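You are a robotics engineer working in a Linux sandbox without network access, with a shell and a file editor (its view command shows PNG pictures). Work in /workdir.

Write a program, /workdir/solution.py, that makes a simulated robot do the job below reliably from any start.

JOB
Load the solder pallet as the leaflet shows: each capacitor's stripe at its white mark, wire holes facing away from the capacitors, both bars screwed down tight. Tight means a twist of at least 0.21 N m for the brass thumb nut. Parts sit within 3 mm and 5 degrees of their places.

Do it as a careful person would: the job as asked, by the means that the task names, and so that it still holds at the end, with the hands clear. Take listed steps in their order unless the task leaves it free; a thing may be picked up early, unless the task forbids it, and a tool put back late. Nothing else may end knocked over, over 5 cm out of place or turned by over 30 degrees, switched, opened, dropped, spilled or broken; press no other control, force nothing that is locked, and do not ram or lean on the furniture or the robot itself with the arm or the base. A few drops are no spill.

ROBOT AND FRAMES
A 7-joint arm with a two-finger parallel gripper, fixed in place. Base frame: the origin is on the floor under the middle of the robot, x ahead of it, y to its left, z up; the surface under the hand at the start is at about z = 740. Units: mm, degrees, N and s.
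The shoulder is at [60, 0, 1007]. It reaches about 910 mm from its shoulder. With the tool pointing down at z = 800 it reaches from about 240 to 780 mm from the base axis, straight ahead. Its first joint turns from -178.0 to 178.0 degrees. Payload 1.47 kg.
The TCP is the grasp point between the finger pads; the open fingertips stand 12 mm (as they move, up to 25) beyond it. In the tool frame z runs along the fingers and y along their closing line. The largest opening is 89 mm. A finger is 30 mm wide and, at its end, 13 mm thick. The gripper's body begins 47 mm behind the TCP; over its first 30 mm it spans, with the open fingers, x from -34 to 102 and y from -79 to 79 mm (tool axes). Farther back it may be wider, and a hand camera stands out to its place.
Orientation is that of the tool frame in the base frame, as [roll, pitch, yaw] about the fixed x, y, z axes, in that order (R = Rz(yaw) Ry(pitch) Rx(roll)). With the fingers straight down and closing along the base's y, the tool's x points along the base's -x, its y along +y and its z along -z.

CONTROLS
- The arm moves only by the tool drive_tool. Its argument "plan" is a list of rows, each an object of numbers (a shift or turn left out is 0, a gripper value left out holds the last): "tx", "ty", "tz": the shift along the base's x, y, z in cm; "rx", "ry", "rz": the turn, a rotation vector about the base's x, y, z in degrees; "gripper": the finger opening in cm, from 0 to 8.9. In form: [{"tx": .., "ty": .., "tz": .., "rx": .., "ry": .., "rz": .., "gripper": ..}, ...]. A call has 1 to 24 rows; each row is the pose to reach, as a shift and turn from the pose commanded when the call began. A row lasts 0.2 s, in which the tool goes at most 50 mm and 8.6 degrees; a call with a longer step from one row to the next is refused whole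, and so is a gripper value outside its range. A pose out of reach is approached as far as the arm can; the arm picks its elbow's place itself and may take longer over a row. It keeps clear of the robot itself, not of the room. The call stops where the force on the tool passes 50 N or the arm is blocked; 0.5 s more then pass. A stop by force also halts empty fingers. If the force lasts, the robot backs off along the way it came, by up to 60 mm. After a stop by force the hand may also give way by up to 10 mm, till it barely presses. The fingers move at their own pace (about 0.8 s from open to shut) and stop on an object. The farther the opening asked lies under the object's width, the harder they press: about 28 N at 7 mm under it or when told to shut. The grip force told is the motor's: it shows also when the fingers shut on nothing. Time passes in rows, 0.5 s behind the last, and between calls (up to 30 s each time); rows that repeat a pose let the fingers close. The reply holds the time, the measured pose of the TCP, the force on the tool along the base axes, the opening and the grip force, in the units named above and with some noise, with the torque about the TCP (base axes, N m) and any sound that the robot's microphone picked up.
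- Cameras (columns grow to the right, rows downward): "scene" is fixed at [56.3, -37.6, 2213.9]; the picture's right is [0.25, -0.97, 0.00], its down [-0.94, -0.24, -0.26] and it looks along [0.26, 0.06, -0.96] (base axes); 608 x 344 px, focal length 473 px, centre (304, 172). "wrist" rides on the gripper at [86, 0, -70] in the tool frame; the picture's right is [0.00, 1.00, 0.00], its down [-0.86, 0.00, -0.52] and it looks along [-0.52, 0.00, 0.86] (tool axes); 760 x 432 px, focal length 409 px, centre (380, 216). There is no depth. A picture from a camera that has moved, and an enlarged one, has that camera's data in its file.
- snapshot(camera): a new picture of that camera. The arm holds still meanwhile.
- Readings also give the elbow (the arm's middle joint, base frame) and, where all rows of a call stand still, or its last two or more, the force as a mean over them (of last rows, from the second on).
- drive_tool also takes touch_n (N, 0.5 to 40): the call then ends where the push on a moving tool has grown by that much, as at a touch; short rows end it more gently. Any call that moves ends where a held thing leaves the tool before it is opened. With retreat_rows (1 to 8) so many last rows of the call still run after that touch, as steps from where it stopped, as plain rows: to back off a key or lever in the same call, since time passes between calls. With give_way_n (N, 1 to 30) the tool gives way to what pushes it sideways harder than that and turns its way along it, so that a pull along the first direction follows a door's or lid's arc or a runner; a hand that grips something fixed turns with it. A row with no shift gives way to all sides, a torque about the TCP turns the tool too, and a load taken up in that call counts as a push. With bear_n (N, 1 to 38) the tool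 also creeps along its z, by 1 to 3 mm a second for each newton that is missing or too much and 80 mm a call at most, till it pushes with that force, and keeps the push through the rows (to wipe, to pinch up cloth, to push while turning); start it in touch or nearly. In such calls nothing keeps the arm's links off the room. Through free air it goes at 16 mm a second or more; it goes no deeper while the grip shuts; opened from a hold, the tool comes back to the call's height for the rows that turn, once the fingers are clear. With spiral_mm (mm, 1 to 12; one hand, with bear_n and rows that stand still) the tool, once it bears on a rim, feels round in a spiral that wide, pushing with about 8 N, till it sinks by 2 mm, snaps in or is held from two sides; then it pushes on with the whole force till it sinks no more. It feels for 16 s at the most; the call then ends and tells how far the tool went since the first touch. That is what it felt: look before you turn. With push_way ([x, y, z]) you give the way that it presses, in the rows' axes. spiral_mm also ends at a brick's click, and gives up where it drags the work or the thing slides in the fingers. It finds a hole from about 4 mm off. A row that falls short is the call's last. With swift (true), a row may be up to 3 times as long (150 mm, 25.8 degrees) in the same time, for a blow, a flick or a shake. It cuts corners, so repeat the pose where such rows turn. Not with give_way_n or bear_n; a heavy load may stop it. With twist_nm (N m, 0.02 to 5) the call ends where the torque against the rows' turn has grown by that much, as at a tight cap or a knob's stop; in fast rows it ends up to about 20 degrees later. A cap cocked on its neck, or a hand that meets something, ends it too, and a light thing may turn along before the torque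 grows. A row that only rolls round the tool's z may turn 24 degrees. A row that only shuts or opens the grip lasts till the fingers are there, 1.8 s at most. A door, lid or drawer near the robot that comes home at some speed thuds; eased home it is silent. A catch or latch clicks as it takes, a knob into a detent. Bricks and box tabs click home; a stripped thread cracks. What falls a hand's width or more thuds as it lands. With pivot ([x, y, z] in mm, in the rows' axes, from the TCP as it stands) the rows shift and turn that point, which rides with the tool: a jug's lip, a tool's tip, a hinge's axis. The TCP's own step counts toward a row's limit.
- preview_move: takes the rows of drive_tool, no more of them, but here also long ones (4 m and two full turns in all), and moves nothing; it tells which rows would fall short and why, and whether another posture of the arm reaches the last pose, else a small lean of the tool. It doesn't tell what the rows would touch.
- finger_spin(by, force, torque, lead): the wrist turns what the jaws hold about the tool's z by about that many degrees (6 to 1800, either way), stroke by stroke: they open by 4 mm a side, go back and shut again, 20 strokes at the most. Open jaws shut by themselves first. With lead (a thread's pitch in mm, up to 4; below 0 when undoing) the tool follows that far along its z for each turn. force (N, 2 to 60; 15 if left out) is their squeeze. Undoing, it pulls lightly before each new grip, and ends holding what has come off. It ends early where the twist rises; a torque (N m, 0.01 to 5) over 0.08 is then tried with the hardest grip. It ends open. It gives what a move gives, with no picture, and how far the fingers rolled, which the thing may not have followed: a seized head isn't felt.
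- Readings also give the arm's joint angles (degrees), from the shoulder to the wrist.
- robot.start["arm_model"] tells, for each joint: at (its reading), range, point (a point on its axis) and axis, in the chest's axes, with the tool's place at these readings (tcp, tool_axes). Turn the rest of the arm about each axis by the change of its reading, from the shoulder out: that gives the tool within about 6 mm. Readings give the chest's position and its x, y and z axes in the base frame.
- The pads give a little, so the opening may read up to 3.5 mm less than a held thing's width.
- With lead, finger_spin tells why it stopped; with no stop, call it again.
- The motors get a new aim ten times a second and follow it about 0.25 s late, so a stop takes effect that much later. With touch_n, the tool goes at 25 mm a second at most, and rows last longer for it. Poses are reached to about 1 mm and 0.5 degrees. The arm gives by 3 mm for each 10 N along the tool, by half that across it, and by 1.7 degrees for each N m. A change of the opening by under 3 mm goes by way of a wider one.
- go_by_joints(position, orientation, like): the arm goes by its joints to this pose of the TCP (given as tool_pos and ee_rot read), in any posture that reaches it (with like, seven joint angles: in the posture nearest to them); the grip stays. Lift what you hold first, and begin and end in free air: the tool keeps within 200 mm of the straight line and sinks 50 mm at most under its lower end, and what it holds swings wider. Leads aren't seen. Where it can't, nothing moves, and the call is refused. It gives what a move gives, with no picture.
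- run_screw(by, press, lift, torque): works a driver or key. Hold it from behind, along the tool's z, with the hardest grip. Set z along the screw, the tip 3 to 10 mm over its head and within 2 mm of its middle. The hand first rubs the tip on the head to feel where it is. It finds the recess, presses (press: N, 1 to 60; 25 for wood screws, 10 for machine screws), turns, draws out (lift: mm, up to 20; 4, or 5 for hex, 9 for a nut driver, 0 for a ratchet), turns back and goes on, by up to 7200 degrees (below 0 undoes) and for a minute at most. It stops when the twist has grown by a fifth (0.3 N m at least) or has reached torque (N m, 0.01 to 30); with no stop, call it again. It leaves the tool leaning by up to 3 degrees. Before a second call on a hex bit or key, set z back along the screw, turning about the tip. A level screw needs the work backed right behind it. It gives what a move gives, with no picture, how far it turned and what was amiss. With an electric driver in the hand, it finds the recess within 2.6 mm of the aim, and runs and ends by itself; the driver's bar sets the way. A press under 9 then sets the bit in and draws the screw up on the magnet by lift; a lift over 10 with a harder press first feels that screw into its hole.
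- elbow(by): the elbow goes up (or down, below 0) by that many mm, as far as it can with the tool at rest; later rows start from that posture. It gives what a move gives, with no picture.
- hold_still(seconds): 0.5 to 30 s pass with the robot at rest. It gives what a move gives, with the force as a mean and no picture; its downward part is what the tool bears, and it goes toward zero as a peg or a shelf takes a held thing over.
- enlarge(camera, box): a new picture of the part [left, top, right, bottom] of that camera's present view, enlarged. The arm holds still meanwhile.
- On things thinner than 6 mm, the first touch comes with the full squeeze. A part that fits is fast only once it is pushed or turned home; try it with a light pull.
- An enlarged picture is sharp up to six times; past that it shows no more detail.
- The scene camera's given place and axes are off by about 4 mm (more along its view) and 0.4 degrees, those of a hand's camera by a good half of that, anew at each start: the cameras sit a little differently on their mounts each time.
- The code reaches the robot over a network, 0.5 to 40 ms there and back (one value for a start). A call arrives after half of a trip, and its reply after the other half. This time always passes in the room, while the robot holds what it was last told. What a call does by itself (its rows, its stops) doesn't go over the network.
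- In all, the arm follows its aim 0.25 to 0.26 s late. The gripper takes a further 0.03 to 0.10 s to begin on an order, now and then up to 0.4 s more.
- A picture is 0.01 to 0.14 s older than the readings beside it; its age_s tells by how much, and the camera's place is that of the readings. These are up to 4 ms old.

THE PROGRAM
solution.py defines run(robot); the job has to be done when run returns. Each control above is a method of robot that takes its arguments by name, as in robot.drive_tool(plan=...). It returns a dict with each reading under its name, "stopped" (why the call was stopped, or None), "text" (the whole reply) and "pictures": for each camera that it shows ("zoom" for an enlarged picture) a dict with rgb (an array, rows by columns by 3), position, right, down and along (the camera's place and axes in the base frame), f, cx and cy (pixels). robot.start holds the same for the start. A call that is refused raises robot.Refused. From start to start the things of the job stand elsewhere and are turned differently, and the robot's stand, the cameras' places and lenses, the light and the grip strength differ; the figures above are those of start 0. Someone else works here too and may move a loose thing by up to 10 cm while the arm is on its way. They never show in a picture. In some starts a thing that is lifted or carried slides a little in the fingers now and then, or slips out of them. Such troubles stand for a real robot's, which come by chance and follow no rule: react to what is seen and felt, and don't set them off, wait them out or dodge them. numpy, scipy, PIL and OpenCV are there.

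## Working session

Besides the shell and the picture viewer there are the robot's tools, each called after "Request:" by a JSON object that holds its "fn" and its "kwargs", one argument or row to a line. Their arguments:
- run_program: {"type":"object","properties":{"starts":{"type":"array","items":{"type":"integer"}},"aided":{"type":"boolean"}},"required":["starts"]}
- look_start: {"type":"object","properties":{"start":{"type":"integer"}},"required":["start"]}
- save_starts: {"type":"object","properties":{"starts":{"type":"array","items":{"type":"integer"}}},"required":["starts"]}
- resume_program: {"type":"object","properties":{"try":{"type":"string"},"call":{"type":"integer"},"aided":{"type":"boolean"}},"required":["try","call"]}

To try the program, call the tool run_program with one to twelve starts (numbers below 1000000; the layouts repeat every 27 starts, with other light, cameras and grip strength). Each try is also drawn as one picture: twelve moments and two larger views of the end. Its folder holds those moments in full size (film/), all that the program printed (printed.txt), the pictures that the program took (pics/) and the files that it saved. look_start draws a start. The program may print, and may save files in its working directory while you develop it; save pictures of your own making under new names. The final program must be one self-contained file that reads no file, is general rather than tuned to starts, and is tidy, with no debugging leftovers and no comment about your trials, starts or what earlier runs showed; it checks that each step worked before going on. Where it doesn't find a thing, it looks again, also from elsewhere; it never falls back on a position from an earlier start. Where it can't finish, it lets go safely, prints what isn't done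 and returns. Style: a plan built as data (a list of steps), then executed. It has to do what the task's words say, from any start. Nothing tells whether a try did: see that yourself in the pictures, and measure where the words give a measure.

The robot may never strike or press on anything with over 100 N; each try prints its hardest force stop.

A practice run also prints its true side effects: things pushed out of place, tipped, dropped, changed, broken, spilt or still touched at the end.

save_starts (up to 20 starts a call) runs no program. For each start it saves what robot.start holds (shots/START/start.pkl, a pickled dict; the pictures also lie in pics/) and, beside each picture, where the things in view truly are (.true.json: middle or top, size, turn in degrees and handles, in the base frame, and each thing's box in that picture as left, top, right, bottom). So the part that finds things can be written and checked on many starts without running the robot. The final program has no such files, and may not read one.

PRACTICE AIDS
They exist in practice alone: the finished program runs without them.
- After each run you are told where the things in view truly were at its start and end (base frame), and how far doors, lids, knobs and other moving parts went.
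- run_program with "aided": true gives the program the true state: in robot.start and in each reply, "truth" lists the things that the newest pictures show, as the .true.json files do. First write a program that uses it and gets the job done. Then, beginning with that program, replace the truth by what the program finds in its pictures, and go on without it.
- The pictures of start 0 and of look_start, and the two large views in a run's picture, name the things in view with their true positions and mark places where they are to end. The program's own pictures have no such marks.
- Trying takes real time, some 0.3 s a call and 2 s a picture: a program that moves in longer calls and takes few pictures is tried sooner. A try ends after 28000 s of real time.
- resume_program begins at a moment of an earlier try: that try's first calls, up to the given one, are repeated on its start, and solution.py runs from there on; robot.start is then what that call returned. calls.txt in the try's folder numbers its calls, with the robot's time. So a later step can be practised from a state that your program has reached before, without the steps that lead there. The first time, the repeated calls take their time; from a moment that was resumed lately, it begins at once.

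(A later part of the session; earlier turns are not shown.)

```bash
cd /workdir; cat src/25_scene.py
```

```text
# ---------------------------------------------------------------- what lies where

SURE, AMID_CLUTTER, LIKELY, FAINT = 0.45, 0.38, 0.27, 0.14  # of a score
CLEAR, FIRM = 0.75, 0.52  # of the edges' agreement
BORDER = 18.0  # the table round its mat
MAP_CORNER, MAP_SIZE = np.array([50, -850]), (1100, 1700)


class Thing:
    def __init__(self, kind, pose, score):
        self.kind, self.pose, self.score = kind, pose, score
        self.place = None  # the one in which it has been seen to sit
        self.studied = self.laid = False  # laid: set down on its side on purpose
        self.failures, self.tried = 0, []  # the tool poses from which it was to be taken

    @property
    def middle(self):
        return carry(self.pose, self.kind.shape.middle)

    @property
    def seated(self):
        return self.place is not None

    @property
    def sure(self):
        return self.seated or self.studied or self.score >= SURE


def paint_heights(heights, shape, pose, up_to=np.inf):
    """Raises a map of heights (1 mm cells) to the upper side of a thing, or of its lower solids."""
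    for solid, planes in zip(shape.solids, shape.planes):
        if solid[:, 2].max() > up_to:
            continue
        cells = carry(pose, solid)[:, :2] - MAP_CORNER
        low, high = (np.clip(corner, 0, MAP_SIZE).astype(int) for corner in (cells.min(0), cells.max(0) + 2))
        x, y = np.mgrid[low[0]:high[0], low[1]:high[1]] + MAP_CORNER[:, None, None]
        top, bottom = np.full(x.shape, 2000.0), np.zeros(x.shape)
        for a, b, c, d in planes @ inverse(pose):
            level = (0.4 - d - a * x - b * y) / (c if abs(c) > 1e-6 else 1e-6)
            top, bottom = (np.minimum(top, level), bottom) if c >= -1e-6 else (top, np.maximum(bottom, level))
        region = heights[low[0]:high[0], low[1]:high[1]]
        np.maximum(region, np.where(top >= bottom, top - 0.4, 0), out=region, casting="unsafe")


def heights_at(heights, points):
    cells = np.rint(np.asarray(points)[..., :2] - MAP_CORNER).astype(int).clip(0, np.array(MAP_SIZE) - 1)
    return heights[cells[..., 0], cells[..., 1]]


def resting(shape, rest, yaw, point):
    """The pose in which a thing lies in this way with its middle over a point of the floor."""
    pose = turn("z", yaw) @ rest
    return shift(*(point - [*carry(pose, shape.middle)[:2], carry(pose, shape.vertices)[:, 2].min()])) @ pose


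def look_alikes(kind, pose):
    """A pose, and those in which the part would look nearly the same, on the same floor."""
    poses = [pose @ shift(*kind.shape.middle) @ like @ shift(*-kind.shape.middle) for like in (UPRIGHT, *kind.likes)]
    lowest = [carry(other, kind.shape.vertices)[:, 2].min() for other in poses]
    return [shift(z=lowest[0] - low) @ other for other, low in zip(poses, lowest)]


def is_over(shape, pose, point):
    """Whether a point is over a fixture that stands at this pose."""
    return (abs(carry(inverse(pose), point)[:2]) < shape.vertices.max(0)[:2]).all()


def best_of(found):
    return max(found, key=lambda item: item[0], default=(0.0, None))


def fit_nearby(shape, pose, picture, others):
    """Fits a board or the pallet round its known pose, and more widely if that is not clear: (agreement, pose)."""
    def fitted(start):
        seen = refine(shape, start, [picture], (1.5, 1.5, 0, 0, 0, 0.7), reach=1.8, others=others)
        return edge_agreement(shape, seen, [picture], others), seen

    fits = [fitted(pose)]
    if fits[0][0] < CLEAR:
        turns = [pose @ turn("z", angle) for angle in range(-3, 4)]
        fits += [fitted(fitted(start)[1]) for _, start in search(shape, turns, picture, 12, 0.8, others, keep=3)]
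    return best_of(fits)


class Scene:
    """The fixtures and the parts as they were last seen."""

    def __init__(self):
        self.fixtures = {}
        self.things = []
        self.mat = None  # the outline of as much of the table's mat as has been seen
        self.mirages = []  # kinds and places of what turned out to be nothing
        self.ground = np.full(MAP_SIZE, TABLE_Z, np.float32)

    def of_kind(self, kind):
        return [thing for thing in self.things if thing.kind is kind]

    def known(self, kind):
        """How many parts of a kind are known for sure."""
        return sum(thing.sure for thing in self.of_kind(kind))

    def bodies(self, near=None, without=None):
        things = [thing for thing in self.things if near is None or norm(thing.middle - near) < 190]
        return [*self.fixtures.items(), *((thing.kind.shape, thing.pose) for thing in things if thing is not without)]

    def heights(self, without=None):
        heights = self.ground.copy()
        for shape, pose in self.bodies(without=without)[len(self.fixtures):]:
            paint_heights(heights, shape, pose)
        return heights

    def without(self, things):
        """The scene as it would be with these parts gone."""
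        scene = copy(self)
        scene.things = [thing for thing in self.things if thing not in things]
        return scene

    def on_pallet(self, point):
        return is_over(PALLET, self.fixtures[PALLET], point)

    def neighbours(self, thing, seat):
        """The parts beside a part or its seat that may be taken away, the nearest first."""
        def distance(other):
            points = carry(other.pose, other.kind.shape.points)
            return min(np.linalg.norm((points - spot)[:, :2], axis=1).min() for spot in (thing.middle, seat[:3, 3]))

        def may_go(other):
            stays = other.kind is SPARE_RELAYS or (other.seated and (other.kind is BOARDS or other.kind is NUTS))
            level = max(other.middle[2], heights_at(self.ground, other.middle))
            return not stays and heights_at(self.heights(without=other), other.middle) < level + 1

        near = [other for other in self.things if other is not thing and distance(other) < 50]
        return sorted(filter(may_go, near), key=distance)

    def add_fixture(self, shape, pose):
        self.fixtures[shape] = pose
        self.ground[:] = TABLE_Z
        for body in self.fixtures.items():
            paint_heights(self.ground, *body)

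    def shift_fixture(self, shape, pose):
        """Notes a new pose of the pallet or the tray, and takes along what is on it."""
        old = self.fixtures[shape]
        for thing in self.things:
            if is_over(shape, old, thing.middle):
                thing.pose = pose @ inverse(old) @ thing.pose
        self.add_fixture(shape, pose)

    def extend_mat(self, pictures):
        """Adds what the pictures show of the mat to its outline."""
        pallet = carry(self.fixtures[PALLET], PALLET.vertices)[:, :2]
        points = [self.mat.points[self.mat.vertices] if self.mat else pallet]
        for picture in pictures:
            like = likeness(picture.rgb[::3, ::3], "mat", picture.grey)
            like = cv2.morphologyEx(like, cv2.MORPH_OPEN, np.ones((7, 7)))
            points.append(picture.on_level(3 * np.argwhere(like > 0.5)[:, ::-1], TABLE_Z)[:, :2])
        self.mat = ConvexHull(np.vstack(points))

    def inland(self, points):
        """How far points lie inside the mat's outline."""
        return -(points[..., :2] @ self.mat.equations[:, :2].T + self.mat.equations[:, 2]).max(-1)

    def drawn_inland(self, point, depth):
        """The point, moved as far as it takes to lie so deep inside the mat's outline."""
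        for *normal, offset in self.mat.equations:
            point = point - max(0, depth + point[:2] @ normal + offset) * np.append(normal, 0)
        return point

    def find_fixture(self, shape, pictures, yaws):
        """The best fit of a large thing anywhere in the pictures: (score, pose)."""
        others, found, fits = [body for body in self.fixtures.items() if body[0] is not shape], [], []
        for picture in pictures:
            for column in (0.25, 0.5, 0.75):
                middle = picture.on_level(np.array(picture.rgb.shape[1::-1]) * [column, 0.45], TABLE_Z)
                poses = [shift(*middle) @ turn("z", yaw) for yaw in yaws]
                found += [(*item, picture) for item in search(shape, poses, picture, 150, 3.5, others)]
        for _, pose, picture in sorted(found, key=lambda item: -item[0])[:8]:
            for radius, grain in ((50, 3), (12, 1.5)):
                poses = [pose @ turn("z", step * grain / 2) for step in range(-3, 4)]
                pose = best_of([(-9, pose), *search(shape, poses, picture, radius, grain, others)])[1]
            pose = refine(shape, pose, pictures, reach=4, others=others)
            taken = np.vstack([SHOULDER, *(carry(other, body.spots) for body, other in others)]) * [1, 1, 0]
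            if not shape.hides(carry(inverse(pose), taken), np.array([0, 0, 1e5])).any():
                fits.append((score_of(shape, pose, pictures, others), pose))
        return best_of(fits)

    def floors_near(self, point, radius):
        """The heights of the larger level surfaces round a point."""
        levels = np.rint(heights_at(self.ground, point + patch(0, 0, 2 * radius, 2 * radius, 0, 9, 9)))
        floors = [float(level) for level in np.unique(levels[levels < TABLE_Z + 14]) if (levels == level).mean() > 0.15]
        return [floor for floor in floors if not any(0 < other - floor < 3 for other in floors)] or [TABLE_Z]

    def share_above_ground(self, shape, pose):
        """How much of a thing would not be sunk in the table or a fixture."""
        points = carry(pose, shape.points)
        return np.mean(points[:, 2] > heights_at(self.ground, points) - 3)

    def fit(self, kind, rests, picture, pixel, radius, pictures, without=None):
        """The best fit of a part that shows near a pixel and lies in one of these ways: (score, pose)."""
        shape, fits = kind.shape, []
        point = picture.on_level(pixel, TABLE_Z + 20)
        others = self.bodies(point, without)
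        step = 280 / np.linalg.norm(shape.vertices - shape.middle, axis=1).max()
        for floor in self.floors_near(point, 18):
            spot = picture.on_level(pixel, floor + 1.4 * shape.middle[2]) * [1, 1, 0] + floor * UP
            for rest in rests:
                period = kind.period if abs(rest[2, 2]) > 0.5 else 360
                poses = [resting(shape, rest, yaw, spot) for yaw in np.arange(0, period or 1, step)]
                for _, pose in search(shape, poses, picture, radius, 1.3, others, keep=3):
                    pose = refine(shape, pose, pictures, reach=2.5, others=others)
                    afloat = abs(np.median(heights_at(self.ground, carry(pose, shape.points))) - floor) > 3
                    in_view = max(np.mean(picture.shows(carry(pose, shape.spots), others)) for picture in pictures)
                    trust = (0.8 if afloat else 1) * min(1, in_view / 0.6)
                    fits.append((trust * score_of(shape, pose, pictures, others), pose))
        return best_of(fits)

    def identify(self, kind, picture, pixel, radius, pictures, without=None):
        """Fits a part upright, and failing that lying or leaning."""
        best = self.fit(kind, kind.rests[:1], picture, pixel, radius, pictures, without)
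        if best[0] < SURE:
            score, pose = self.fit(kind, kind.rests[1:], picture, pixel, radius, pictures, without)
            best = best_of([best, (0.85 * score, pose)])
        return best

    def blobs(self, kind, pictures):
        """Patches of a kind's colour that belong to nothing known, the plainest first: (picture, pixel)."""
        found = []
        for picture in pictures:
            size = np.array(picture.rgb.shape[1::-1])
            sigma = 0.6 * kind.blob * picture.scale(picture.on_level(size / 2, TABLE_Z + 20))
            like = likeness(picture.rgb, kind.colour, picture.grey) * picture.clear_of(self.bodies())
            cell = int(sigma / 4) + 1
            like = cv2.blur(like, (cell, cell))[::cell, ::cell]
            centre, surround = (cv2.GaussianBlur(like, (0, 0), width * sigma / cell) for width in (1, 2.5))
            heat = centre - 0.8 * surround
            for row, column in np.argwhere((heat >= cv2.dilate(heat, np.ones((11, 11)))) & (heat > 0.06)):
                pixel = np.array([column, row]) * cell
                point = picture.on_level(pixel, TABLE_Z + 20)
                if self.inland(point) > -BORDER - kind.blob and norm(point - SHOULDER) < 1000:
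                    whole = picture.shows(point + circle(0, 0, kind.blob + 18, 0, 8)).mean()
                    found.append((heat[row, column] * whole ** 2, picture, pixel))
        return [item[1:] for item in sorted(found, key=lambda item: -item[0])]

    def add(self, thing):
        """Notes a part, unless a better known one fills that room already."""
        rivals = [other for other in self.things
                  if norm(other.middle - thing.middle) < (40 if other.kind is thing.kind is BOARDS else 11)]
        if not any(other.seated or other.score >= thing.score for other in rivals):
            self.things = [other for other in self.things if other not in rivals] + [thing]

    def detect(self, kind, pictures, least=LIKELY, tries=8):
        """Adds the parts of a kind that the pictures show, till all are accounted for."""
        reach = 130 if kind is BARS else kind.blob + 4
        for picture, pixel in self.blobs(kind, pictures):
            if tries == 0 or self.known(kind) >= kind.count:
                break
            point = picture.on_level(pixel, TABLE_Z + 20)
            mistaken = sum(other is kind and norm(place - point) < 20 for other, place in self.mirages) > 1
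            known = kind is BOARDS and any(board.sure and norm(board.middle - point) < 65
                                           for board in self.of_kind(kind))
            if picture.clear_of(self.bodies())[pixel[1], pixel[0]] and not mistaken and not known:
                showing = [other for other in pictures if other is picture or other.shows(point[None])[0]]
                score, pose = self.identify(kind, picture, pixel, reach, showing)
                log("  blob", kind.name, point[:2].round(), score, brief(pose) if pose is not None else "")  # debug
                if score >= least and self.inland(carry(pose, kind.shape.middle)) > -BORDER:
                    self.add(Thing(kind, pose, score))
                tries -= score < SURE
        ranking = sorted(self.of_kind(kind), key=lambda thing: (thing.seated, thing.sure, thing.score), reverse=True)
        self.things = [thing for thing in self.things if thing not in ranking[kind.count:]]

    def update(self, pictures, tries=12):
        """Forgets the loose parts that are no longer where they were, and looks for all that are missing."""
        self.extend_mat(pictures)
        for thing in [thing for thing in self.things if not thing.seated]:
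            shape, others = thing.kind.shape, self.bodies(thing.middle, thing)
            spots = carry(thing.pose, shape.spots)
            showing = [picture for picture in pictures if picture.shows(spots, others).mean() > 0.8]
            if showing:
                pose = refine(shape, thing.pose, showing, others=others)
                if score_of(shape, pose, showing, others) < max(0.7 * LIKELY, 0.5 * thing.score):
                    log("  gone", thing.kind.name, brief(thing.pose))  # debug
                    self.things.remove(thing)
        for kind in KINDS:
            if len(self.of_kind(kind)) < kind.count:
                self.detect(kind, pictures, tries=tries)

    def follow(self, shape, pictures):
        """Finds the pallet or the tray anew if it has been shifted."""
        old = self.fixtures[shape]
        loads = [thing for thing in self.things if is_over(shape, old, thing.middle)]

        def loads_at(pose):
            return [(thing.kind.shape, pose @ inverse(old) @ thing.pose) for thing in loads]

        def fitted(pose, reach):
            pose = refine(shape, pose, showing, reach=reach, others=loads_at(pose))
            return edge_agreement(shape, pose, showing, loads_at(pose)), pose

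        showing = [picture for picture in pictures if len(picture.edges_of(shape, old, loads_at(old))[0]) > 200]
        if not showing:
            return
        edges, pose = fitted(old, 2)
        log("  follow", shape is PALLET, edges, (pose - old)[:2, 3], turn_between(old, pose)[2])  # debug
        if edges < CLEAR:
            turns = [old @ turn("z", angle) for angle in np.arange(-15, 15.1, 1.5)]
            starts = [start for picture, radius in product(showing, (15, 110))
                      for _, start in search(shape, turns, picture, radius, 2, keep=2)]
            edges, pose = best_of([(edges, pose), *(fitted(fitted(start, 4)[1], 2) for start in starts)])
            log("  FOLLOW", edges, pose is not None and ((pose - old)[:2, 3], turn_between(old, pose)[2]))  # debug
        if edges >= FIRM and abs(carry(pose, shape.vertices) - carry(old, shape.vertices)).max() > 1.5:
            self.shift_fixture(shape, pose)

    def confirm(self, thing, pictures):
        """Fits a part closely round its known pose and each that looks like it: (score, pose), the best first."""
        shape, others = thing.kind.shape, self.bodies(thing.middle, thing)

        def fitted(start):
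            pose = refine(shape, refine(shape, start, pictures, others=others), pictures, reach=1.0, others=others)
            return score_of(shape, pose, pictures, others), pose

        def fit_round(pose):
            angles = (0, -4, 4, -9, 9) if thing.kind.period else (0,)
            turns = [turned_about(pose, thing.middle, angle * UP) for angle in angles]
            starts = [start for _, start in search(shape, turns, pictures[0], 7, 0.7, others)]
            return best_of(map(fitted, [pose, *starts]))

        fits = sorted(map(fit_round, look_alikes(thing.kind, thing.pose)), key=lambda item: -item[0])
        if thing.kind is BARS:  # its long sides fit anywhere along them; only the holes and ends tell where it is
            slid = [fits[0][1] @ shift(y=y) for y in range(-105, 106)]
            slid.sort(key=lambda pose: -edge_agreement(shape, pose, pictures, others))
            fits[0] = best_of([fits[0], *map(fitted, slid[:5])])
        return fits

    def fit_leaning(self, thing, pictures, fits):
        """Adds fits of a part that lies in any way at all: on what is under it, then round the best middle so far."""
        shape, heights, picture = thing.kind.shape, self.heights(thing), pictures[-1]
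        others = self.bodies(thing.middle, thing)

        def laid(pose):
            for _ in range(3):
                points, middle = carry(pose, shape.points), carry(pose, shape.middle)
                level = middle[2] + (heights_at(heights, points) - points[:, 2]).clip(None, 15).max()
                pose = shift(*picture.on_level(picture.project(middle), level) - middle) @ pose
            return pose

        def fitted(pose):
            for reach in (5, 2.5, 1.2):
                pose = refine(shape, pose, pictures, FREE, reach=reach, others=others)
            return score_of(shape, pose, pictures, others), pose

        turns = [turn("z", yaw) @ turn("x", lean) @ turn("z", roll) @ shift(*-shape.middle)
                 for lean in (range(10, 180, 20) if shape.points.max() < 50 else (4, 10, 20))
                 for yaw in np.linspace(0, 360, int(4 + 16 * np.sin(np.radians(lean))), endpoint=False)
                 for roll in np.arange(0, thing.kind.period or 1, 22.5)]
        starts = [laid(shift(*thing.middle) @ pose) for pose in turns]
        fits += [fitted(laid(pose)) for _, pose in search(shape, starts, picture, 18, 1.5, others, keep=10)]
        if best_of(fits)[0] < 0.6:
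            starts = shift(*carry(best_of(fits)[1], shape.middle)) @ np.array(turns)
            votes = np.sum([[score for score, _ in slide(shape, starts, view, 3, 1.2, others)] for view in pictures], 0)
            fits += map(fitted, starts[np.argsort(-votes)[:14]])

    def study(self, thing, pictures):
        """Tries every way in which a part may lie, on pictures from several sides: (score, pose)."""
        kind, pixel, others = thing.kind, pictures[-1].project(thing.middle), self.bodies(thing.middle, thing)
        at_rest = self.fit(kind, kind.rests, pictures[-1], pixel, 18, pictures, thing)
        best = best_of([*self.confirm(thing, pictures), at_rest])
        free = refine(kind.shape, best[1], pictures, FREE, reach=3, others=others)
        fits = [(score_of(kind.shape, free, pictures, others), free)]
        if best[0] < 0.6:
            self.fit_leaning(thing, pictures, fits)
        for pose in look_alikes(kind, best_of(fits)[1])[1:]:
            pose = refine(kind.shape, pose, pictures, FREE, others=others)
            fits.append((score_of(kind.shape, pose, pictures, others), pose))
        score, pose = best_of((score * self.share_above_ground(kind.shape, pose), pose) for score, pose in fits)
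        log("  study", kind.name, best[0], brief(best[1]), "free", score, brief(pose))  # debug
        thing.studied = True
        return best_of([best, (score - 0.05, pose)])
```

```bash
cd /workdir; cat src/42_scout.py src/44_hand.py
```

```text
# ---------------------------------------------------------------- finding things

PLAIN_STRIPE = 0.2  # of its contrast
CALIBRATION_MM = (0.5, 0.7, 1.0)  # how far the pictures of the pallet may disagree, at each attempt
FIRST_LOOKS = ((440, 0, 0), (480, 150, 90), (480, -150, -90), (480, -400, -90), (600, 0, 0), (480, 400, 90))
LOOKOUTS = [SHOULDER + carry(turn("z", angle), (radius, 0, 0))
            for radius, angles in ((300, (-75, -25, 25, 75)), (620, (-60, -30, 0, 30, 60))) for angle in angles]


class Scout(Pilot):
    """Finds and measures things with the wrist camera."""

    def find_pallet(self):
        for x, y, heading in FIRST_LOOKS:
            picture = self.view((x, y, TABLE_Z), 480, heading, True)
            picture.grey = np.percentile(picture.rgb.mean(2), 35) * np.array([1.07, 1.02, 0.91])
            for yaws in (range(-99, -80, 3), range(0, 360, 4)):
                _, pose = self.scene.find_fixture(PALLET, [picture], yaws)
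                if pose is not None:
                    spots, colours = picture.spots_of(PALLET, pose)
                    grey = picture.colours_at(picture.project(spots[colours == "grey"]))
                    picture.grey = np.median(grey, 0) if len(grey) else picture.grey
                    log("pallet", brief(pose), score_of(PALLET, pose, [picture]), picture.grey)  # debug
                    if score_of(PALLET, pose, [picture]) > SURE:
                        self.eye.grey = picture.grey
                        self.scene.add_fixture(PALLET, pose)
                        return
        raise Defeat("the pallet is nowhere to be seen")

    def overview(self):
        """Pictures from straight above, along the whole width of the workplace."""
        pallet, side = self.scene.fixtures[PALLET], np.sign(self.arm.tool[1, 3]) or 1
        return [self.view(pallet[:3, 3] + [50, side * y, 0], 420, side * heading, True)
                for y, heading in ((420, 90), (210, 90), (0, 90), (0, -90), (-210, -90), (-420, -90))]

    def calibrate_eye(self, pictures):
        """Measures the camera's mount on the pallet, from these pictures and four close ones; gives their miss."""
        pallet = self.scene.fixtures[PALLET]
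        pockets = [carry(pallet, (x, y, PLATE)) for x, y in POCKETS]
        pockets.sort(key=lambda point: bearing(point - pallet[:3, 3]), reverse=bool(self.arm.tool[1, 3] > pallet[1, 3]))
        pictures = pictures + [self.view(point, 225, bearing(point - pallet[:3, 3])) for point in pockets]
        self.eye.align(pictures)
        pictures = [self.eye.corrected(picture) for picture in pictures]
        showing = [picture for picture in pictures if len(picture.edges_of(PALLET, pallet)[0]) > 250]
        mount, pallet, misses = calibrate(PALLET, pallet, showing)
        log("mount", self.eye.offset, mount[:3, 3], turn_between(np.eye(4), mount), brief(pallet), np.array(misses))  # debug
        if np.median(misses) < CALIBRATION_MM[-1]:
            self.eye.mount = self.eye.mount @ mount
            self.scene.add_fixture(PALLET, pallet)
        return np.median(misses)

    def find_furniture(self, pictures):
        for shape, yaws in product((TRAY, LEAFLET), (range(-102, -77, 6), range(0, 360, 6))):
            if shape not in self.scene.fixtures:
                score, pose = self.scene.find_fixture(shape, pictures, yaws)
                log("fixture", shape is TRAY, score, brief(pose) if pose is not None else "")  # debug
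                if score > 0.35:
                    self.scene.add_fixture(shape, pose)

    def survey(self):
        """Finds the tray, the leaflet and the parts."""
        for tolerance in CALIBRATION_MM:
            pictures = self.overview()
            if self.calibrate_eye(pictures) < tolerance:
                break
            self.find_pallet()
        else:
            raise Defeat("the pictures of the pallet disagree")
        pictures, pallet = [self.eye.corrected(picture) for picture in pictures], self.scene.fixtures[PALLET][:3, 3]
        self.find_furniture(pictures)
        if len(self.scene.fixtures) < 3:
            pictures += [self.view(pallet + [170, y, 0], 480, 0, True) for y in (150, -150)]
            self.find_furniture(pictures)
        self.scene.update(pictures, tries=30)
        log("FOUND", [(kind.name, [round(thing.score, 2) for thing in self.scene.of_kind(kind)]) for kind in KINDS])  # debug
        for kind in KINDS:
            self.seek(kind, kind.count * (kind is not SPARE_RELAYS), pallet + [250, 0, 0])

    def look_around(self, point):
        """Brings the scene up to date round a point, from two sides; gives the pictures."""
        point = at_radius(np.array([*point[:2], TABLE_Z]), np.clip(radius_of(point), 300, 660))
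        pictures = []
        for sign in (-1, 1):
            headings = bearing(outward(point)) + sign * np.array([60, 90, 120, 30])
            tools = [self.eye.pose_to_see(point, 330, heading, True) for heading in headings]
            pictures.append(self.look_from(min(tools, key=strain)))
        for shape in (PALLET, TRAY):
            if shape in self.scene.fixtures:
                self.scene.follow(shape, pictures)
        self.scene.update(pictures)
        return pictures

    def seek(self, kind, count, near):
        """Looks further and further from a point, till so many parts of a kind are accounted for."""
        for point in [near, *sorted(LOOKOUTS, key=lambda point: norm((point - near)[:2]))]:
            if self.makes_sure(count, kind):
                return
            log("  seek", kind.name, count, point)  # debug
            with suppress(Trouble):
                pictures = self.look_around(point)
                for _ in range(2):
                    if not self.makes_sure(count, kind):
                        self.scene.detect(kind, pictures, FAINT)

    def makes_sure(self, count, kind):
        """Examines doubtful parts of a kind till so many are known for sure; tells whether they are."""
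        for thing in sorted(self.scene.of_kind(kind), key=lambda thing: -thing.score):
            if not thing.sure and self.scene.known(kind) < count:
                with suppress(Trouble):
                    self.hover_over(thing)
                    self.examine(thing)
        return self.scene.known(kind) >= count

    def hover_over(self, thing, *tools):
        """Goes to where a part can be seen well: to one of the tool poses, if that is in reach."""
        for tool in (*tools, *self.eye.viewpoints(thing.middle, 190)):
            if in_reach(tool, 5):
                self.travel(tool, 60, keep_clear=True)
                return
        raise Trouble(f"the {thing.kind.name} is out of reach")

    def examine(self, thing):
        """Measures a part under the hand; if it is not as expected, from more sides."""
        kind, shape, scene = thing.kind, thing.kind.shape, self.scene
        pictures = [self.eye.look_closely(carry(thing.pose, shape.vertices), 14)]
        (score, pose), *rivals = scene.confirm(thing, pictures)
        others = scene.bodies(thing.middle, thing)
        free = refine(shape, pose, pictures, (2, 2, 2, 5, 5, 3), reach=1.5, others=others)
        gain = score_of(shape, free, pictures, others) - score
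        log("  examine", kind.name, score, brief(pose), "free", gain, brief(free), "rival", best_of(rivals)[0])  # debug
        askew = gain > 0.05 and (norm(turn_between(pose, free)) > 3 or abs(free[2, 3] - pose[2, 3]) > 2.5)
        ambiguous = best_of(rivals)[0] > 0.92 * score or (lean_of(pose) > 3 and not thing.studied)
        present = (colour_agreement(shape, pose, pictures, others) > 0.15
                   or edge_agreement(shape, pose, pictures, others) > FIRM)
        if present and (score < SURE or askew or ambiguous):
            pictures = self.from_three_sides(thing, pictures)
            score, pose = scene.study(thing, pictures)
        least = AMID_CLUTTER if scene.on_pallet(carry(pose, shape.middle)) else LIKELY
        if score < (FAINT if edge_agreement(shape, pose, pictures, others) > 0.68 else least):
            scene.things.remove(thing)
            scene.mirages.append((kind, thing.middle))
            raise Trouble(f"the {kind.name} is not where it was seen")
        if kind is CAPACITORS and lean_of(pose) < 3:
            if stripe_in(pictures[0], pose)[0] < PLAIN_STRIPE:
                pictures = self.from_three_sides(thing, pictures)
            contrast, pose = best_of(stripe_in(picture, pose) for picture in pictures)
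            log("  stripe", contrast, brief(pose))  # debug
            if contrast < PLAIN_STRIPE / 2:
                raise Trouble("the capacitor's stripe is not to be seen")
        elif not kind.period and lean_of(pose) >= 3:
            pose = pose @ turn("z", bearing(pose[2, :2]) - 90)
        thing.pose, thing.score = pose, score

    def from_three_sides(self, thing, pictures):
        """Adds close pictures of a part from other sides to these."""
        for tool in self.eye.viewpoints(thing.middle, 190):
            sight = unit((tool @ self.eye.on_tool)[:3, 3] - thing.middle)
            if len(pictures) < 3 and all(sight @ unit(picture.eye - thing.middle) < 0.8 for picture in pictures):
                self.travel(tool, 89, keep_clear=True)
                pictures = pictures + [self.eye.look_closely(carry(thing.pose, thing.kind.shape.vertices), 28)]
        return pictures


# ---------------------------------------------------------------- taking and leaving

HOVER = 60.0  # this far behind a grasp, the part lies in the middle of the picture
GLARE = 0.7  # a held part is known for what it is, so its colours count for little


def way_out(tool):
    """The steepest way up between the pads."""
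    return unit(UP - tool[:3, 1] * tool[2, 1])


def fit_in_hand(shape, pose, picture):
    """The best fit of a held part that may have slid down, or else turned, between the pads: (score, pose)."""
    closing, out = picture.tool[:3, 1], way_out(picture.tool)
    axes, pivot = np.stack([np.cross(closing, out), closing, out], 1), carry(picture.tool, (0, 0, 15))

    def fitted(start, spread, reach):
        found = refine(shape, start, [picture], spread, axes, reach)
        return score_of(shape, found, [picture], glare=GLARE) - 0.004 * norm(turn_between(pose, found)), found

    best = best_of(fitted(shift(*-depth * out) @ pose, (0.4, 0.2, 3, 0, 1, 0), 1.5) for depth in np.arange(0, 13, 2))
    if best[0] < 0.7:
        slips = [*product((-5, 0, 5), (0, 4, 8), (-20, -8, 0, 8, 20)), *product((0,), range(12, 31, 3), (0,))]
        starts = [shift(*axes @ (aside, 0, -depth)) @ turned_about(pose, pivot, angle * closing)
                  for aside, depth, angle in slips]
        score, found = best_of(fitted(start, (3, 0.2, 3, 0, 8, 0), 3) for start in starts)
        best = best_of([best, (score - 0.03, found)])
    return best


class Hand(Scout):
    """Takes parts, keeps track of them between the fingers and sets them down."""

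    def best_move(self, thing, seats):
        """The best move for a part that the arm can follow."""
        refused = []
        for move in moves_for(self.scene, thing, seats, self.arm.tool):
            tools = [thing.pose @ move.grasp.entry, move.goal @ move.grasp.tool]
            if any(norm(turn_between(tool, other)) < 6 and norm(tool - other) < 15
                   for tool, other in product(tools, refused + thing.tried)):
                continue
            log("  move", move.cost, move.grasp.width, brief(tools[0]), "->", brief(tools[1]))  # debug
            beyond = [tool for tool in tools if not is_plain(tool) and not self.arm.reaches(shift(z=40) @ tool, tool)]
            refused += beyond
            if not beyond:
                return move
            if len(refused) > 30:
                break
        thing.tried = []
        raise Trouble(f"there is no way to take the {thing.kind.name}")

    def approach(self, thing, seats):
        """Measures a part from behind the grasp that it seems to call for."""
        tools = []
        with suppress(Trouble):
            tools.append(thing.pose @ self.best_move(thing, seats).grasp.entry @ shift(z=-HOVER))
        self.hover_over(thing, *tools)
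        self.examine(thing)

    def take(self, thing, grasp):
        """Shuts the fingers on a part, and sees how it stands between them."""
        arm, shape, tool = self.arm, thing.kind.shape, thing.pose @ grasp.entry
        out = way_out(tool)
        fingertips = (carry(tool, hand_points(grasp.width, 0)) @ out).min()
        above = (carry(thing.pose, shape.vertices) @ out).max() - fingertips + 4
        self.travel(shift(*out * above) @ tool, grasp.width + SPARE_OPENING)
        arm.settle(shift(*out * above) @ tool, 0.7)
        arm.feel(-out * above, 6, 4)
        thing.tried.append(tool)
        if (arm.tool[:3, 3] - tool[:3, 3]) @ out > 2.5:
            raise Trouble(f"something is in the fingers' way at the {thing.kind.name}")
        arm.set_gap(grasp.width - 8)
        if abs(arm.gap - grasp.width) > 3:
            arm.set_gap(grasp.width + SPARE_OPENING)
            raise Trouble(f"the fingers did not shut on the {thing.kind.name}")
        pose = inverse(arm.tool) @ tool @ inverse(grasp.tool)
        pose[1, 3] -= carry(pose @ grasp.tool, (0, 0, 15))[1]
        if lean_of(arm.tool @ pose) < 3:
            picture = self.eye.look_closely(carry(thing.pose, shape.vertices), 6)
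            others = self.scene.bodies(thing.middle, thing)
            spread = (1, 1, 0, 0, 0, 1.5 if thing.kind.period else 0)
            seen = refine(shape, arm.tool @ pose, [picture], spread, reach=1.5, others=others)
            log("  in hand", score_of(shape, seen, [picture], others), (inverse(picture.tool) @ seen - pose)[:3, 3], turn_between(arm.tool @ pose, seen))  # debug
            pose = inverse(picture.tool) @ seen
        return Hold(thing, pose, grasp.width)

    def pick_up(self, thing, grasp):
        self.hold = self.take(thing, grasp)
        self.arm.move(shift(z=8) @ self.arm.tool, rest=1, step=8)

    def holds(self):
        return self.hold is not None and abs(self.arm.gap - self.hold.width) < 4

    def check_hold(self, goal):
        """Sees whether the part has moved between the pads, and whether it can still be brought to its goal."""
        thing, pose, width = self.hold
        if not self.holds():
            raise Trouble(f"the {thing.kind.name} has slipped out")
        shape = thing.kind.shape
        picture = self.eye.look_closely(carry(self.arm.tool @ pose, shape.vertices), 12)
        thing.pose = picture.tool @ pose
        before = score_of(shape, thing.pose, [picture], glare=GLARE)
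        score, seen = fit_in_hand(shape, thing.pose, picture)
        pixels = picture.project(carry(seen, shape.vertices)) - picture.project(carry(thing.pose, shape.vertices))
        moved = abs(pixels).max() / picture.scale(thing.middle)
        log("  hold", before, score, moved, (inverse(picture.tool) @ seen - pose)[:3, 3], turn_between(thing.pose, seen) @ picture.tool[:3, :3], "was", pose[:3].ravel())  # debug
        if moved > 0.6 and score > before + 0.08:
            log("  SLID")  # debug
            thing.pose, self.hold = seen, Hold(thing, inverse(picture.tool) @ seen, width)
            if np.isinf(Room(self.scene.heights(without=thing)).costs([goal @ inverse(self.hold.pose)], [width])[0]):
                raise Trouble(f"the {thing.kind.name} has turned too far in the fingers")

    def let_go(self):
        """Opens the fingers and draws back to where the part can be seen."""
        thing, pose, width = self.hold
        thing.pose, thing.studied, thing.tried, self.hold = self.arm.tool @ pose, False, [], None
        self.arm.set_gap(width + SPARE_OPENING)
        self.arm.move(shift(*way_out(self.arm.tool) * HOVER) @ self.arm.tool, step=20)

    def set_down(self, goal, slack=10):
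        """Lowers the held part onto the table till it touches, at most slack mm early."""
        arm, thing = self.arm, self.hold.thing
        self.travel(shift(z=45) @ goal @ inverse(self.hold.pose))
        self.check_hold(goal)
        tool = goal @ inverse(self.hold.pose)
        arm.move(shift(z=45) @ tool, rest=1)
        if not arm.feel(-33 * UP, 4, 4):
            arm.feel(-20 * UP, 4)
        if arm.tool[2, 3] > tool[2, 3] + slack:
            raise Trouble(f"the spot for the {thing.kind.name} is not free")
        self.let_go()
        rest, yaw = (goal, 0) if lean_of(goal) > 60 else (UPRIGHT, bearing(goal[:3, 0]))
        thing.pose = resting(thing.kind.shape, rest, yaw, thing.middle * [1, 1, 0] + TABLE_Z * UP)
        thing.laid = abs(goal[2, 2]) < 0.5

    def resting_places(self):
        """Poses on the table for the held part: as upright as can be, else just as it hangs in the hand."""
        thing, pose, width = self.hold
        kind, room = thing.kind, Room(self.scene.heights(without=thing))
        grasps = [Grasp(inverse(pose), None, width, 0)]
        for rests in ([UPRIGHT], tipping_into(kind, [UPRIGHT]), kind.rests[1:]):
            yield from (move.goal for move in moves_to_table(self.scene, room, kind, rests, grasps))
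        for spot, _ in free_spots(self.scene, room, kind):
            tool = tool_pose(spot, bearing(outward(spot)))
            yield shift(z=TABLE_Z - carry(tool, self.outline(None))[:, 2].min()) @ tool @ pose

    def put_aside(self):
        """Leaves the held part on a free spot."""
        tried = []
        while self.holds():
            untried = (goal for goal in self.resting_places() if all(norm(goal - other) > 40 for other in tried))
            goal = next(untried, None)
            if goal is None:
                raise Trouble(f"there is no free spot for the {self.hold.thing.kind.name}")
            tried.append(goal)
            with suppress(Trouble):
                self.set_down(goal, 10 if len(tried) == 1 else 45)

    def recover(self, point):
        """After a mishap near a point: frees the hand, finds what it has lost and looks at how things stand."""
        self.put_aside()
        if self.hold:
            thing, self.hold, here = self.hold.thing, None, self.arm.tool[:3, 3]
            self.scene.things.remove(thing)
            back = (thing.middle - here) * [1, 1, 0]
            self.seek(thing.kind, self.scene.known(thing.kind) + 1, here + min(norm(back), 90) * unit(back))
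        else:
            self.look_around(point)

    def withdraw(self):
        self.put_aside()
        self.hold = None
        self.travel(tool_pose((600, 0, TABLE_Z + 300), 0), 89)
```

```bash
cd /workdir; cat src/35_grasp.py; cat t62.py; cat t9.py | head -40; ls runs/042* -d; du -sh runs; df -h /workdir | tail -1
```

```text
# ---------------------------------------------------------------- choosing how to take hold

SPARE_OPENING, HEADROOM, MOST_LEAN = 8.0, 1.2, 61.0
DETOUR, AWKWARD = 5.0, 17.0  # the cost of setting a part down on the way; a cost at which a second detour pays
MARGINS = ((0, 9.0), (1.5, 4.0), (3, 1.5), (5, 0.5), (8, 0.0))  # free room round the hand, and its cost

# Families of grasps: the hand's slants in the pads' plane and its tilts across it, the fingertips' depths and offsets.
PLAIN = ((0,), (0,), (2, 0, -2.5, -5), (0, -5, 5))
SLANTED = (range(-180, 180, 10), (0,), (2, 0, -2.5, -5), range(-10, 11, 5))
MAKESHIFT = (range(-180, 180, 15), (0, -6, 6, -10, 10), (2, 0, -2, -4.5, -7, -10), range(-20, 21, 4))

Grasp = namedtuple("Grasp", "tool entry width cost")  # the tool in the part's frame: holding it, and before shutting
Move = namedtuple("Move", "cost grasp goal")


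@lru_cache(64)
def hand_points(width, gap):
    """Points on the hand (tool frame), opened to gap and as long as when it has shut on width."""
    tip, points = fingertip(width), [patch(34, 0, 136, 158, -47, 16, 18)]
    for side in (-1, 1):
        points.append(patch(0, side * (gap / 2 + 6.8), 30.5, 13.6, tip, 8, 4))
        points += [patch(0, side * (gap / 2 + 6.8), 30.5, 13.6, tip - back, 2, 3) for back in range(6, 42, 6)]
        points += [patch(0, side * (gap / 2 + 13.6), 15, 0, tip - back, 3, 1) for back in range(8, 42, 8)]
        points.append(patch(0, side * (gap / 2 + 25), 36, 26, tip - 42, 6, 5))
    points += [patch(32, 0, 165, 158, z, 2, 6) for z in (-77, -120)]
    points += [circle(0, 0, 62, z, 10) for z in (-160, -210, -260)]
    return np.vstack(points)


def is_plain(tool):
    """Whether the tool points straight down, well within the arm's reach."""
    return lean_of(tool) > 175 and 260 < radius_of(tool[:3, 3]) < 680


def grasps_of(thing, slants, tilts, depths, asides):
    """The ways to hold a part as it lies, in which both pads get a bite on it."""
    kind, grasps, up = thing.kind, [], thing.pose[2, :3]
    for rank, (angle, width) in enumerate(kind.grips):
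        closing = shift(z=width / 2) @ turn("x", 90) if angle is None else shift(*kind.middle) @ turn("z", angle - 90)
        face = carry(closing @ turn("x", 90), patch(0, 0, 40, 40, 0, 81, 81))
        to_pad = (width / 2 - 0.5) * closing[:3, 1]
        face = face[kind.shape.contains(face - to_pad) & kind.shape.contains(face + to_pad)]
        for flip, slant, tilt in product((0, 180), slants, tilts):
            frame = closing @ turn("y", slant) @ turn("x", 180) @ turn("z", flip)
            tilted = turned_about(frame, frame[:3, 3], tilt * unit(np.cross(frame[:3, 1], up)))
            if 180 - lean_of(thing.pose @ tilted) > MOST_LEAN:
                continue
            x, _, z = carry(inverse(frame), face).T
            for depth, aside in product(depths, asides):
                bite = np.minimum(depth - z - width / 2 * abs(np.radians(tilt)), 15 - abs(x - aside)).max()
                cost = (0.5 * (2 - depth) + 0.25 * abs(aside) + 0.4 * abs(tilt) + max(0, 6 - bite)
                        + (0.3 * rank if kind.period else 0) + 2 * (angle is None))
                if bite >= 3:
                    offset = shift(aside, 0, depth - fingertip(width))
                    grasps.append(Grasp(frame @ offset, tilted @ offset, width, cost))
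    return grasps


class Room:
    """How much room the hand has among the things, judged by a map of heights."""

    def __init__(self, heights):
        self.heights = heights
        discs = [cv2.getStructuringElement(cv2.MORPH_ELLIPSE, (int(2 * margin) | 1,) * 2) for margin, _ in MARGINS]
        self.grown = [cv2.dilate(heights, disc) + HEADROOM for disc in discs]

    def crowding(self, poses, points):
        """For each pose, the cost of the room that is left round the points; infinite where they touch."""
        placed = np.einsum("nij,kj->nki", poses[:, :3, :3], points) + poses[:, None, :3, 3]
        costs, left = np.full(len(poses), np.inf), np.arange(len(poses))
        for grown, (_, cost) in zip(self.grown, MARGINS):
            left = left[(placed[left, :, 2] > heights_at(grown, placed[left])).all(1)]
            costs[left] = cost
        return costs

    def costs(self, tools, widths):
        """What it costs to open or shut the fingers at each tool pose, by lean, the arm's strain and room."""
        tools, widths = np.reshape(tools, (-1, 4, 4)), np.array(widths)
        lean = np.degrees(np.arccos(np.clip(-tools[:, 2, 2], -1, 1)))
        strains = np.maximum(strain(tools), strain(shift(z=40) @ tools))
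        costs = np.where(lean < MOST_LEAN, (lean / 25) ** 2 + strains, np.inf)
        for width in set(widths):
            some = np.flatnonzero((widths == width) & np.isfinite(costs))
            for chunk in np.array_split(some, len(some) // 500 + 1):
                costs[chunk] += self.crowding(tools[chunk], hand_points(width, width + SPARE_OPENING))
        return costs


def free_spots(scene, room, kind):
    """Bare places on the table, well away from its edges, for a part to be set down: (spot, cost)."""
    radius = float(np.linalg.norm((kind.shape.vertices - kind.shape.middle)[:, :2], axis=1).max())
    spots = patch(500, 0, 600, 1200, TABLE_Z, 61, 121)
    bare = heights_at(cv2.distanceTransform((room.heights < TABLE_Z + 0.5).astype(np.uint8), cv2.DIST_L2, 3), spots)
    inside, out = scene.inland(spots), np.linalg.norm((spots - SHOULDER)[:, :2], axis=1)
    costs = (np.interp(bare - radius, (-25, 10, 60), (3, 1, 0)) + np.interp(inside, (30, 70, 120, 180), (9, 3, 1, 0))
             + (abs(out - 480) / 170) ** 2)
    costs[(bare < min(radius, 50) + 6) | (inside < 30) | (out > 680) | (out < 260)] = np.inf
    chosen = []
    while len(chosen) < 5 and np.isfinite(costs.min()):
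        chosen.append((spots[costs.argmin()], costs.min()))
        costs[np.linalg.norm(spots - chosen[-1][0], axis=1) < 70] = np.inf
    return [(spot, cost - chosen[0][1]) for spot, cost in chosen]


def by_cost(moves, extra=0.0):
    return sorted((move._replace(cost=move.cost + extra) for move in moves), key=lambda move: move.cost)


def moves_to(goals, grasps, room):
    """Each grasp with each goal that leaves the hand room, the best first."""
    moves, tools = [], np.reshape([grasp.tool for grasp in grasps], (-1, 4, 4))
    for goal, extra in goals:
        costs = room.costs(goal @ tools, [grasp.width for grasp in grasps])
        moves += [Move(grasp.cost + cost + extra, grasp, goal) for grasp, cost in zip(grasps, costs) if cost < np.inf]
    return by_cost(moves)


def moves_to_table(scene, room, kind, rests, grasps):
    """Moves that leave a part on a free spot, lying in one of these ways, its top rather away from the robot."""
    spots, moves = free_spots(scene, room, kind), []
    for rest in rests:
        lying, promising = resting(kind.shape, rest, 0, np.zeros(3)), []
        for grasp in grasps:
            tool, hand = lying @ grasp.tool, hand_points(grasp.width, grasp.width + SPARE_OPENING)
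            lean = 180 - lean_of(tool)
            if lean < MOST_LEAN and carry(tool, hand)[:, 2].min() > HEADROOM:
                promising.append(Move(grasp.cost + (lean / 25) ** 2, grasp, lying))
        goals = [(resting(kind.shape, rest, yaw, spot), cost) for spot, cost in spots for yaw in range(0, 360, 30)]
        goals = [(goal, extra + 4 * max(0, -goal[:3, 2] @ outward(goal[:3, 3]))) for goal, extra in goals
                 if room.crowding(shift(z=2) @ goal[None], kind.shape.points[::2])[0] <= 0.5]
        moves += moves_to(goals, [move.grasp for move in by_cost(promising)[:160]], room)
    return by_cost(moves)


def tipping_into(kind, rests):
    """Tilted poses from which a part drops into one of these rests by itself."""
    tilts = product("y", (-52, 52)) if kind is BARS else product("xy", (-15, 15))
    return [turn(axis, angle) @ rest for axis, angle in tilts for rest in rests]


def moves_for(scene, thing, seats, tool):
    """Ways to move a part, in falling order of worth: to a seat, upright onto the table, or at least free."""
    kind, seats, heights = thing.kind, [(seat, 0) for seat in seats], scene.heights(without=thing)
    paint_heights(heights, kind.shape, thing.pose, up_to=kind.shape.deck)
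    room = Room(heights)

    @lru_cache
    def possible(family):
        grasps = grasps_of(thing, *family)
        tools = thing.pose @ np.reshape([grasp.entry for grasp in grasps], (-1, 4, 4))
        turning = np.arccos(((np.einsum("nij,ij->n", tools[:, :3, :3], tool[:3, :3]) - 1) / 2).clip(-1, 1))
        costs = room.costs(tools, [grasp.width for grasp in grasps]) + 0.3 * turning
        return [grasp._replace(cost=grasp.cost + cost) for grasp, cost in zip(grasps, costs) if np.isfinite(cost)]

    def via_table(rests, family, extra=0.0):
        return by_cost(moves_to_table(scene, room, kind, rests, possible(family)), extra)

    if lean_of(thing.pose) < 3:
        seating = moves_to(seats, grasps_of(thing, *PLAIN), room)
        if seating or not seats:
            direct, detour = moves_to(seats, possible(PLAIN), room), seating[0].cost + DETOUR if seats else 0
            yield from (move for move in direct if move.cost < detour + 1)
            yield from by_cost(direct + via_table([UPRIGHT], SLANTED, detour))
            yield from via_table([UPRIGHT], MAKESHIFT)
        return
    on_side = [rest @ turn("z", angle) for rest in kind.rests if abs(rest[2, 2]) < 0.5
               for angle in range(0, 360, 360 if kind.period else 90)]
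    for family in (SLANTED, MAKESHIFT):
        raising = via_table([UPRIGHT], family)
        yield from (move for move in raising if move.cost < AWKWARD - DETOUR)
        raising = by_cost(raising + via_table(tipping_into(kind, [UPRIGHT]), family, 3))
        yield from (move for move in raising if move.cost < AWKWARD)
        yield from by_cost(raising + via_table([] if thing.laid else on_side, family, AWKWARD - DETOUR))
    for rests, family in product((on_side, tipping_into(kind, on_side), [OVERTURNED]), (SLANTED, MAKESHIFT)):
        yield from via_table(rests, family)


def least_cost(scene, thing, seats, tool):
    return next((move.cost for move in moves_for(scene, thing, seats, tool)), np.inf)


def hindrances(scene, thing, seats, tool):
    """The neighbours that have to go for a part to be moved with ease."""
    gone = scene.neighbours(thing, seats[0])
    fair = least_cost(scene.without(gone), thing, seats, tool) + 2 * DETOUR
    for other in gone[::-1]:
        fewer = [neighbour for neighbour in gone if neighbour is not other]
        if least_cost(scene.without(fewer), thing, seats, tool) <= fair:
            gone = fewer
    return gone
from t60 import *
T,T2=pickle.load(open('p257.pkl','rb')); tool=tool_pose((450,0,900),0)
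seat=pal@shift(*POCKETS[3],PLATE)@shift(*CAPACITOR_SEAT,BOARD)
sc=scene(); th=Thing(CAPACITORS,T@turn('z',bearing(T[2,:2])-90),.5); sc.things.append(th)
t=time.time(); print([o.kind.name for o in sc.neighbours(th,seat)],[o.kind.name for o in hindrances(sc,th,[seat],tool)],time.time()-t)
base=scene(16)
for o in base.things[4:]:
    mv=next(moves_for(base,o,[],tool),None); print(o.kind.name,mv and (round(mv.cost,1),mv.grasp.width,brief(o.pose@mv.grasp.entry),brief(mv.goal)))
for name,stage,pose,r in pickle.load(open('bad1.pkl','rb'))+pickle.load(open('bad2.pkl','rb')):
    kind=[k for k in KINDS if k.name==name][0]; sc=copy(base); sc.things=base.things[:stage]
    if kind is NUTS:
        for x in POST_ROWS: b=Thing(BARS,pal@shift(x,0,POST),.9); b.place=True; sc.things.append(b)
    th=Thing(kind,pose,.8); sc.things.append(th)
    seat=pal@shift(*POCKETS[3],PLATE)@shift(*{'b':RELAY_SEAT,'c':CAPACITOR_SEAT,'t':TERMINAL_SEAT}[kind.name[0]],BOARD) if kind is not NUTS else pal@shift(30.9,0,61.6)
    t=time.time(); g=hindrances(sc,th,[seat],tool); t=time.time()-t
    print(name,r,[o.kind.name for o in sc.neighbours(th,seat)],'->',[(o.kind.name,round(least_cost(sc,o,[],tool),1)) for o in g],round(least_cost(sc.without(g),th,[seat],tool),1),round(t),flush=True)
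from lv import *
import re
def setup(run,s):
    d=f'runs/{run}_start{s}'; L=open(d+'/log.txt').read()
    m=re.search(r'^mount \[(.*?)\] \[(.*?)\] \[(.*?)\] \((.*?)\| (\S+)',L,re.M); v=[np.array(g.split(),float) for g in m.groups()]
    grey=np.array(re.findall(r'^pallet .*\[(.*?)\]$',L,re.M)[-1].split(),float)
    X=shift(*v[1])@spin(v[2]); P=pics_of(d)
    def pic(n,gap=88.5):
        p=load(P[n],X,gap,grey); p.camera=shift(*-v[0])@p.camera; p.tool=shift(*-v[0])@p.tool; return p
    return pic,P,shift(*v[3])@turn('z',v[4][0]),L
if __name__=='__main__':
  ims=[]
  for s in (44,49):
    pic,P,pal,L=setup('018',s)
    m=re.findall(r'fixture False \S+ \((.*?)\| (\S+)',L)[-1]; T=shift(*map(float,m[0].split()))@turn('z',float(m[1]))@turn('x',60)
    u,v=np.meshgrid(np.arange(-220,220,.6),np.arange(200,-10,-.6)); pts=carry(T,np.stack([u,v,0*u],-1))
    best=np.zeros(u.shape+(3,),np.float32)
    for n in list(P)[2:6]:
        p=pic(n); ok=p.shows(pts.reshape(-1,3)).reshape(u.shape); c=p.colours_at(p.project(pts)); best[ok]=c[ok]
    im=best[:,:,::-1].astype(np.uint8).copy()
    for x in range(-200,201,50): cv2.putText(im,str(x),(int((x+220)/.6)-10,345),0,.4,(255,0,255)); cv2.line(im,(int((x+220)/.6),325),(int((x+220)/.6),335),(255,0,255))
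    for y in range(0,200,25): cv2.putText(im,'-'+str(y),(0,int((200-y)/.6)+4),0,.4,(255,0,255))
    ims.append(im)
  cv2.imwrite('view/a.png',np.hstack(ims))
runs/042_start253
runs/042_start254
runs/042_start256
runs/042_start257
runs/042_start259
runs/042_start261
runs/042_start262
runs/042_start264
11G	runs
/dev/vda        252G   13G   70G  15% /
```

```bash
cd /workdir; cp solution.py final_043.py; cp -r src src_043; python -c "import ast;ast.parse(open('solution.py').read())"; sed -n 1,30p solution.py
```

```text
"""Loads the solder pallet: boards, relays, capacitors, terminal blocks, bars and thumb nuts.

Every thing is found by matching a model of its edges and colours with pictures of the wrist
camera. Poses are 4 x 4 matrices in the base frame; lengths are in mm and angles in degrees.
"""
from collections import namedtuple
from contextlib import suppress
from copy import copy
from functools import lru_cache
from itertools import product, takewhile

import cv2
import numpy as np
from scipy.ndimage import gaussian_filter1d
from scipy.optimize import least_squares
from scipy.spatial import ConvexHull
from scipy.spatial.transform import Rotation

TABLE_Z = 740.0
SHOULDER = np.array([60.0, 0.0, 1007.0])
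UP = np.array([0.0, 0.0, 1.0])


class Trouble(Exception):
    """A move did not work out; the message tells what was seen or felt."""


class Defeat(Exception):
    """A step cannot be done, whatever is tried."""
```

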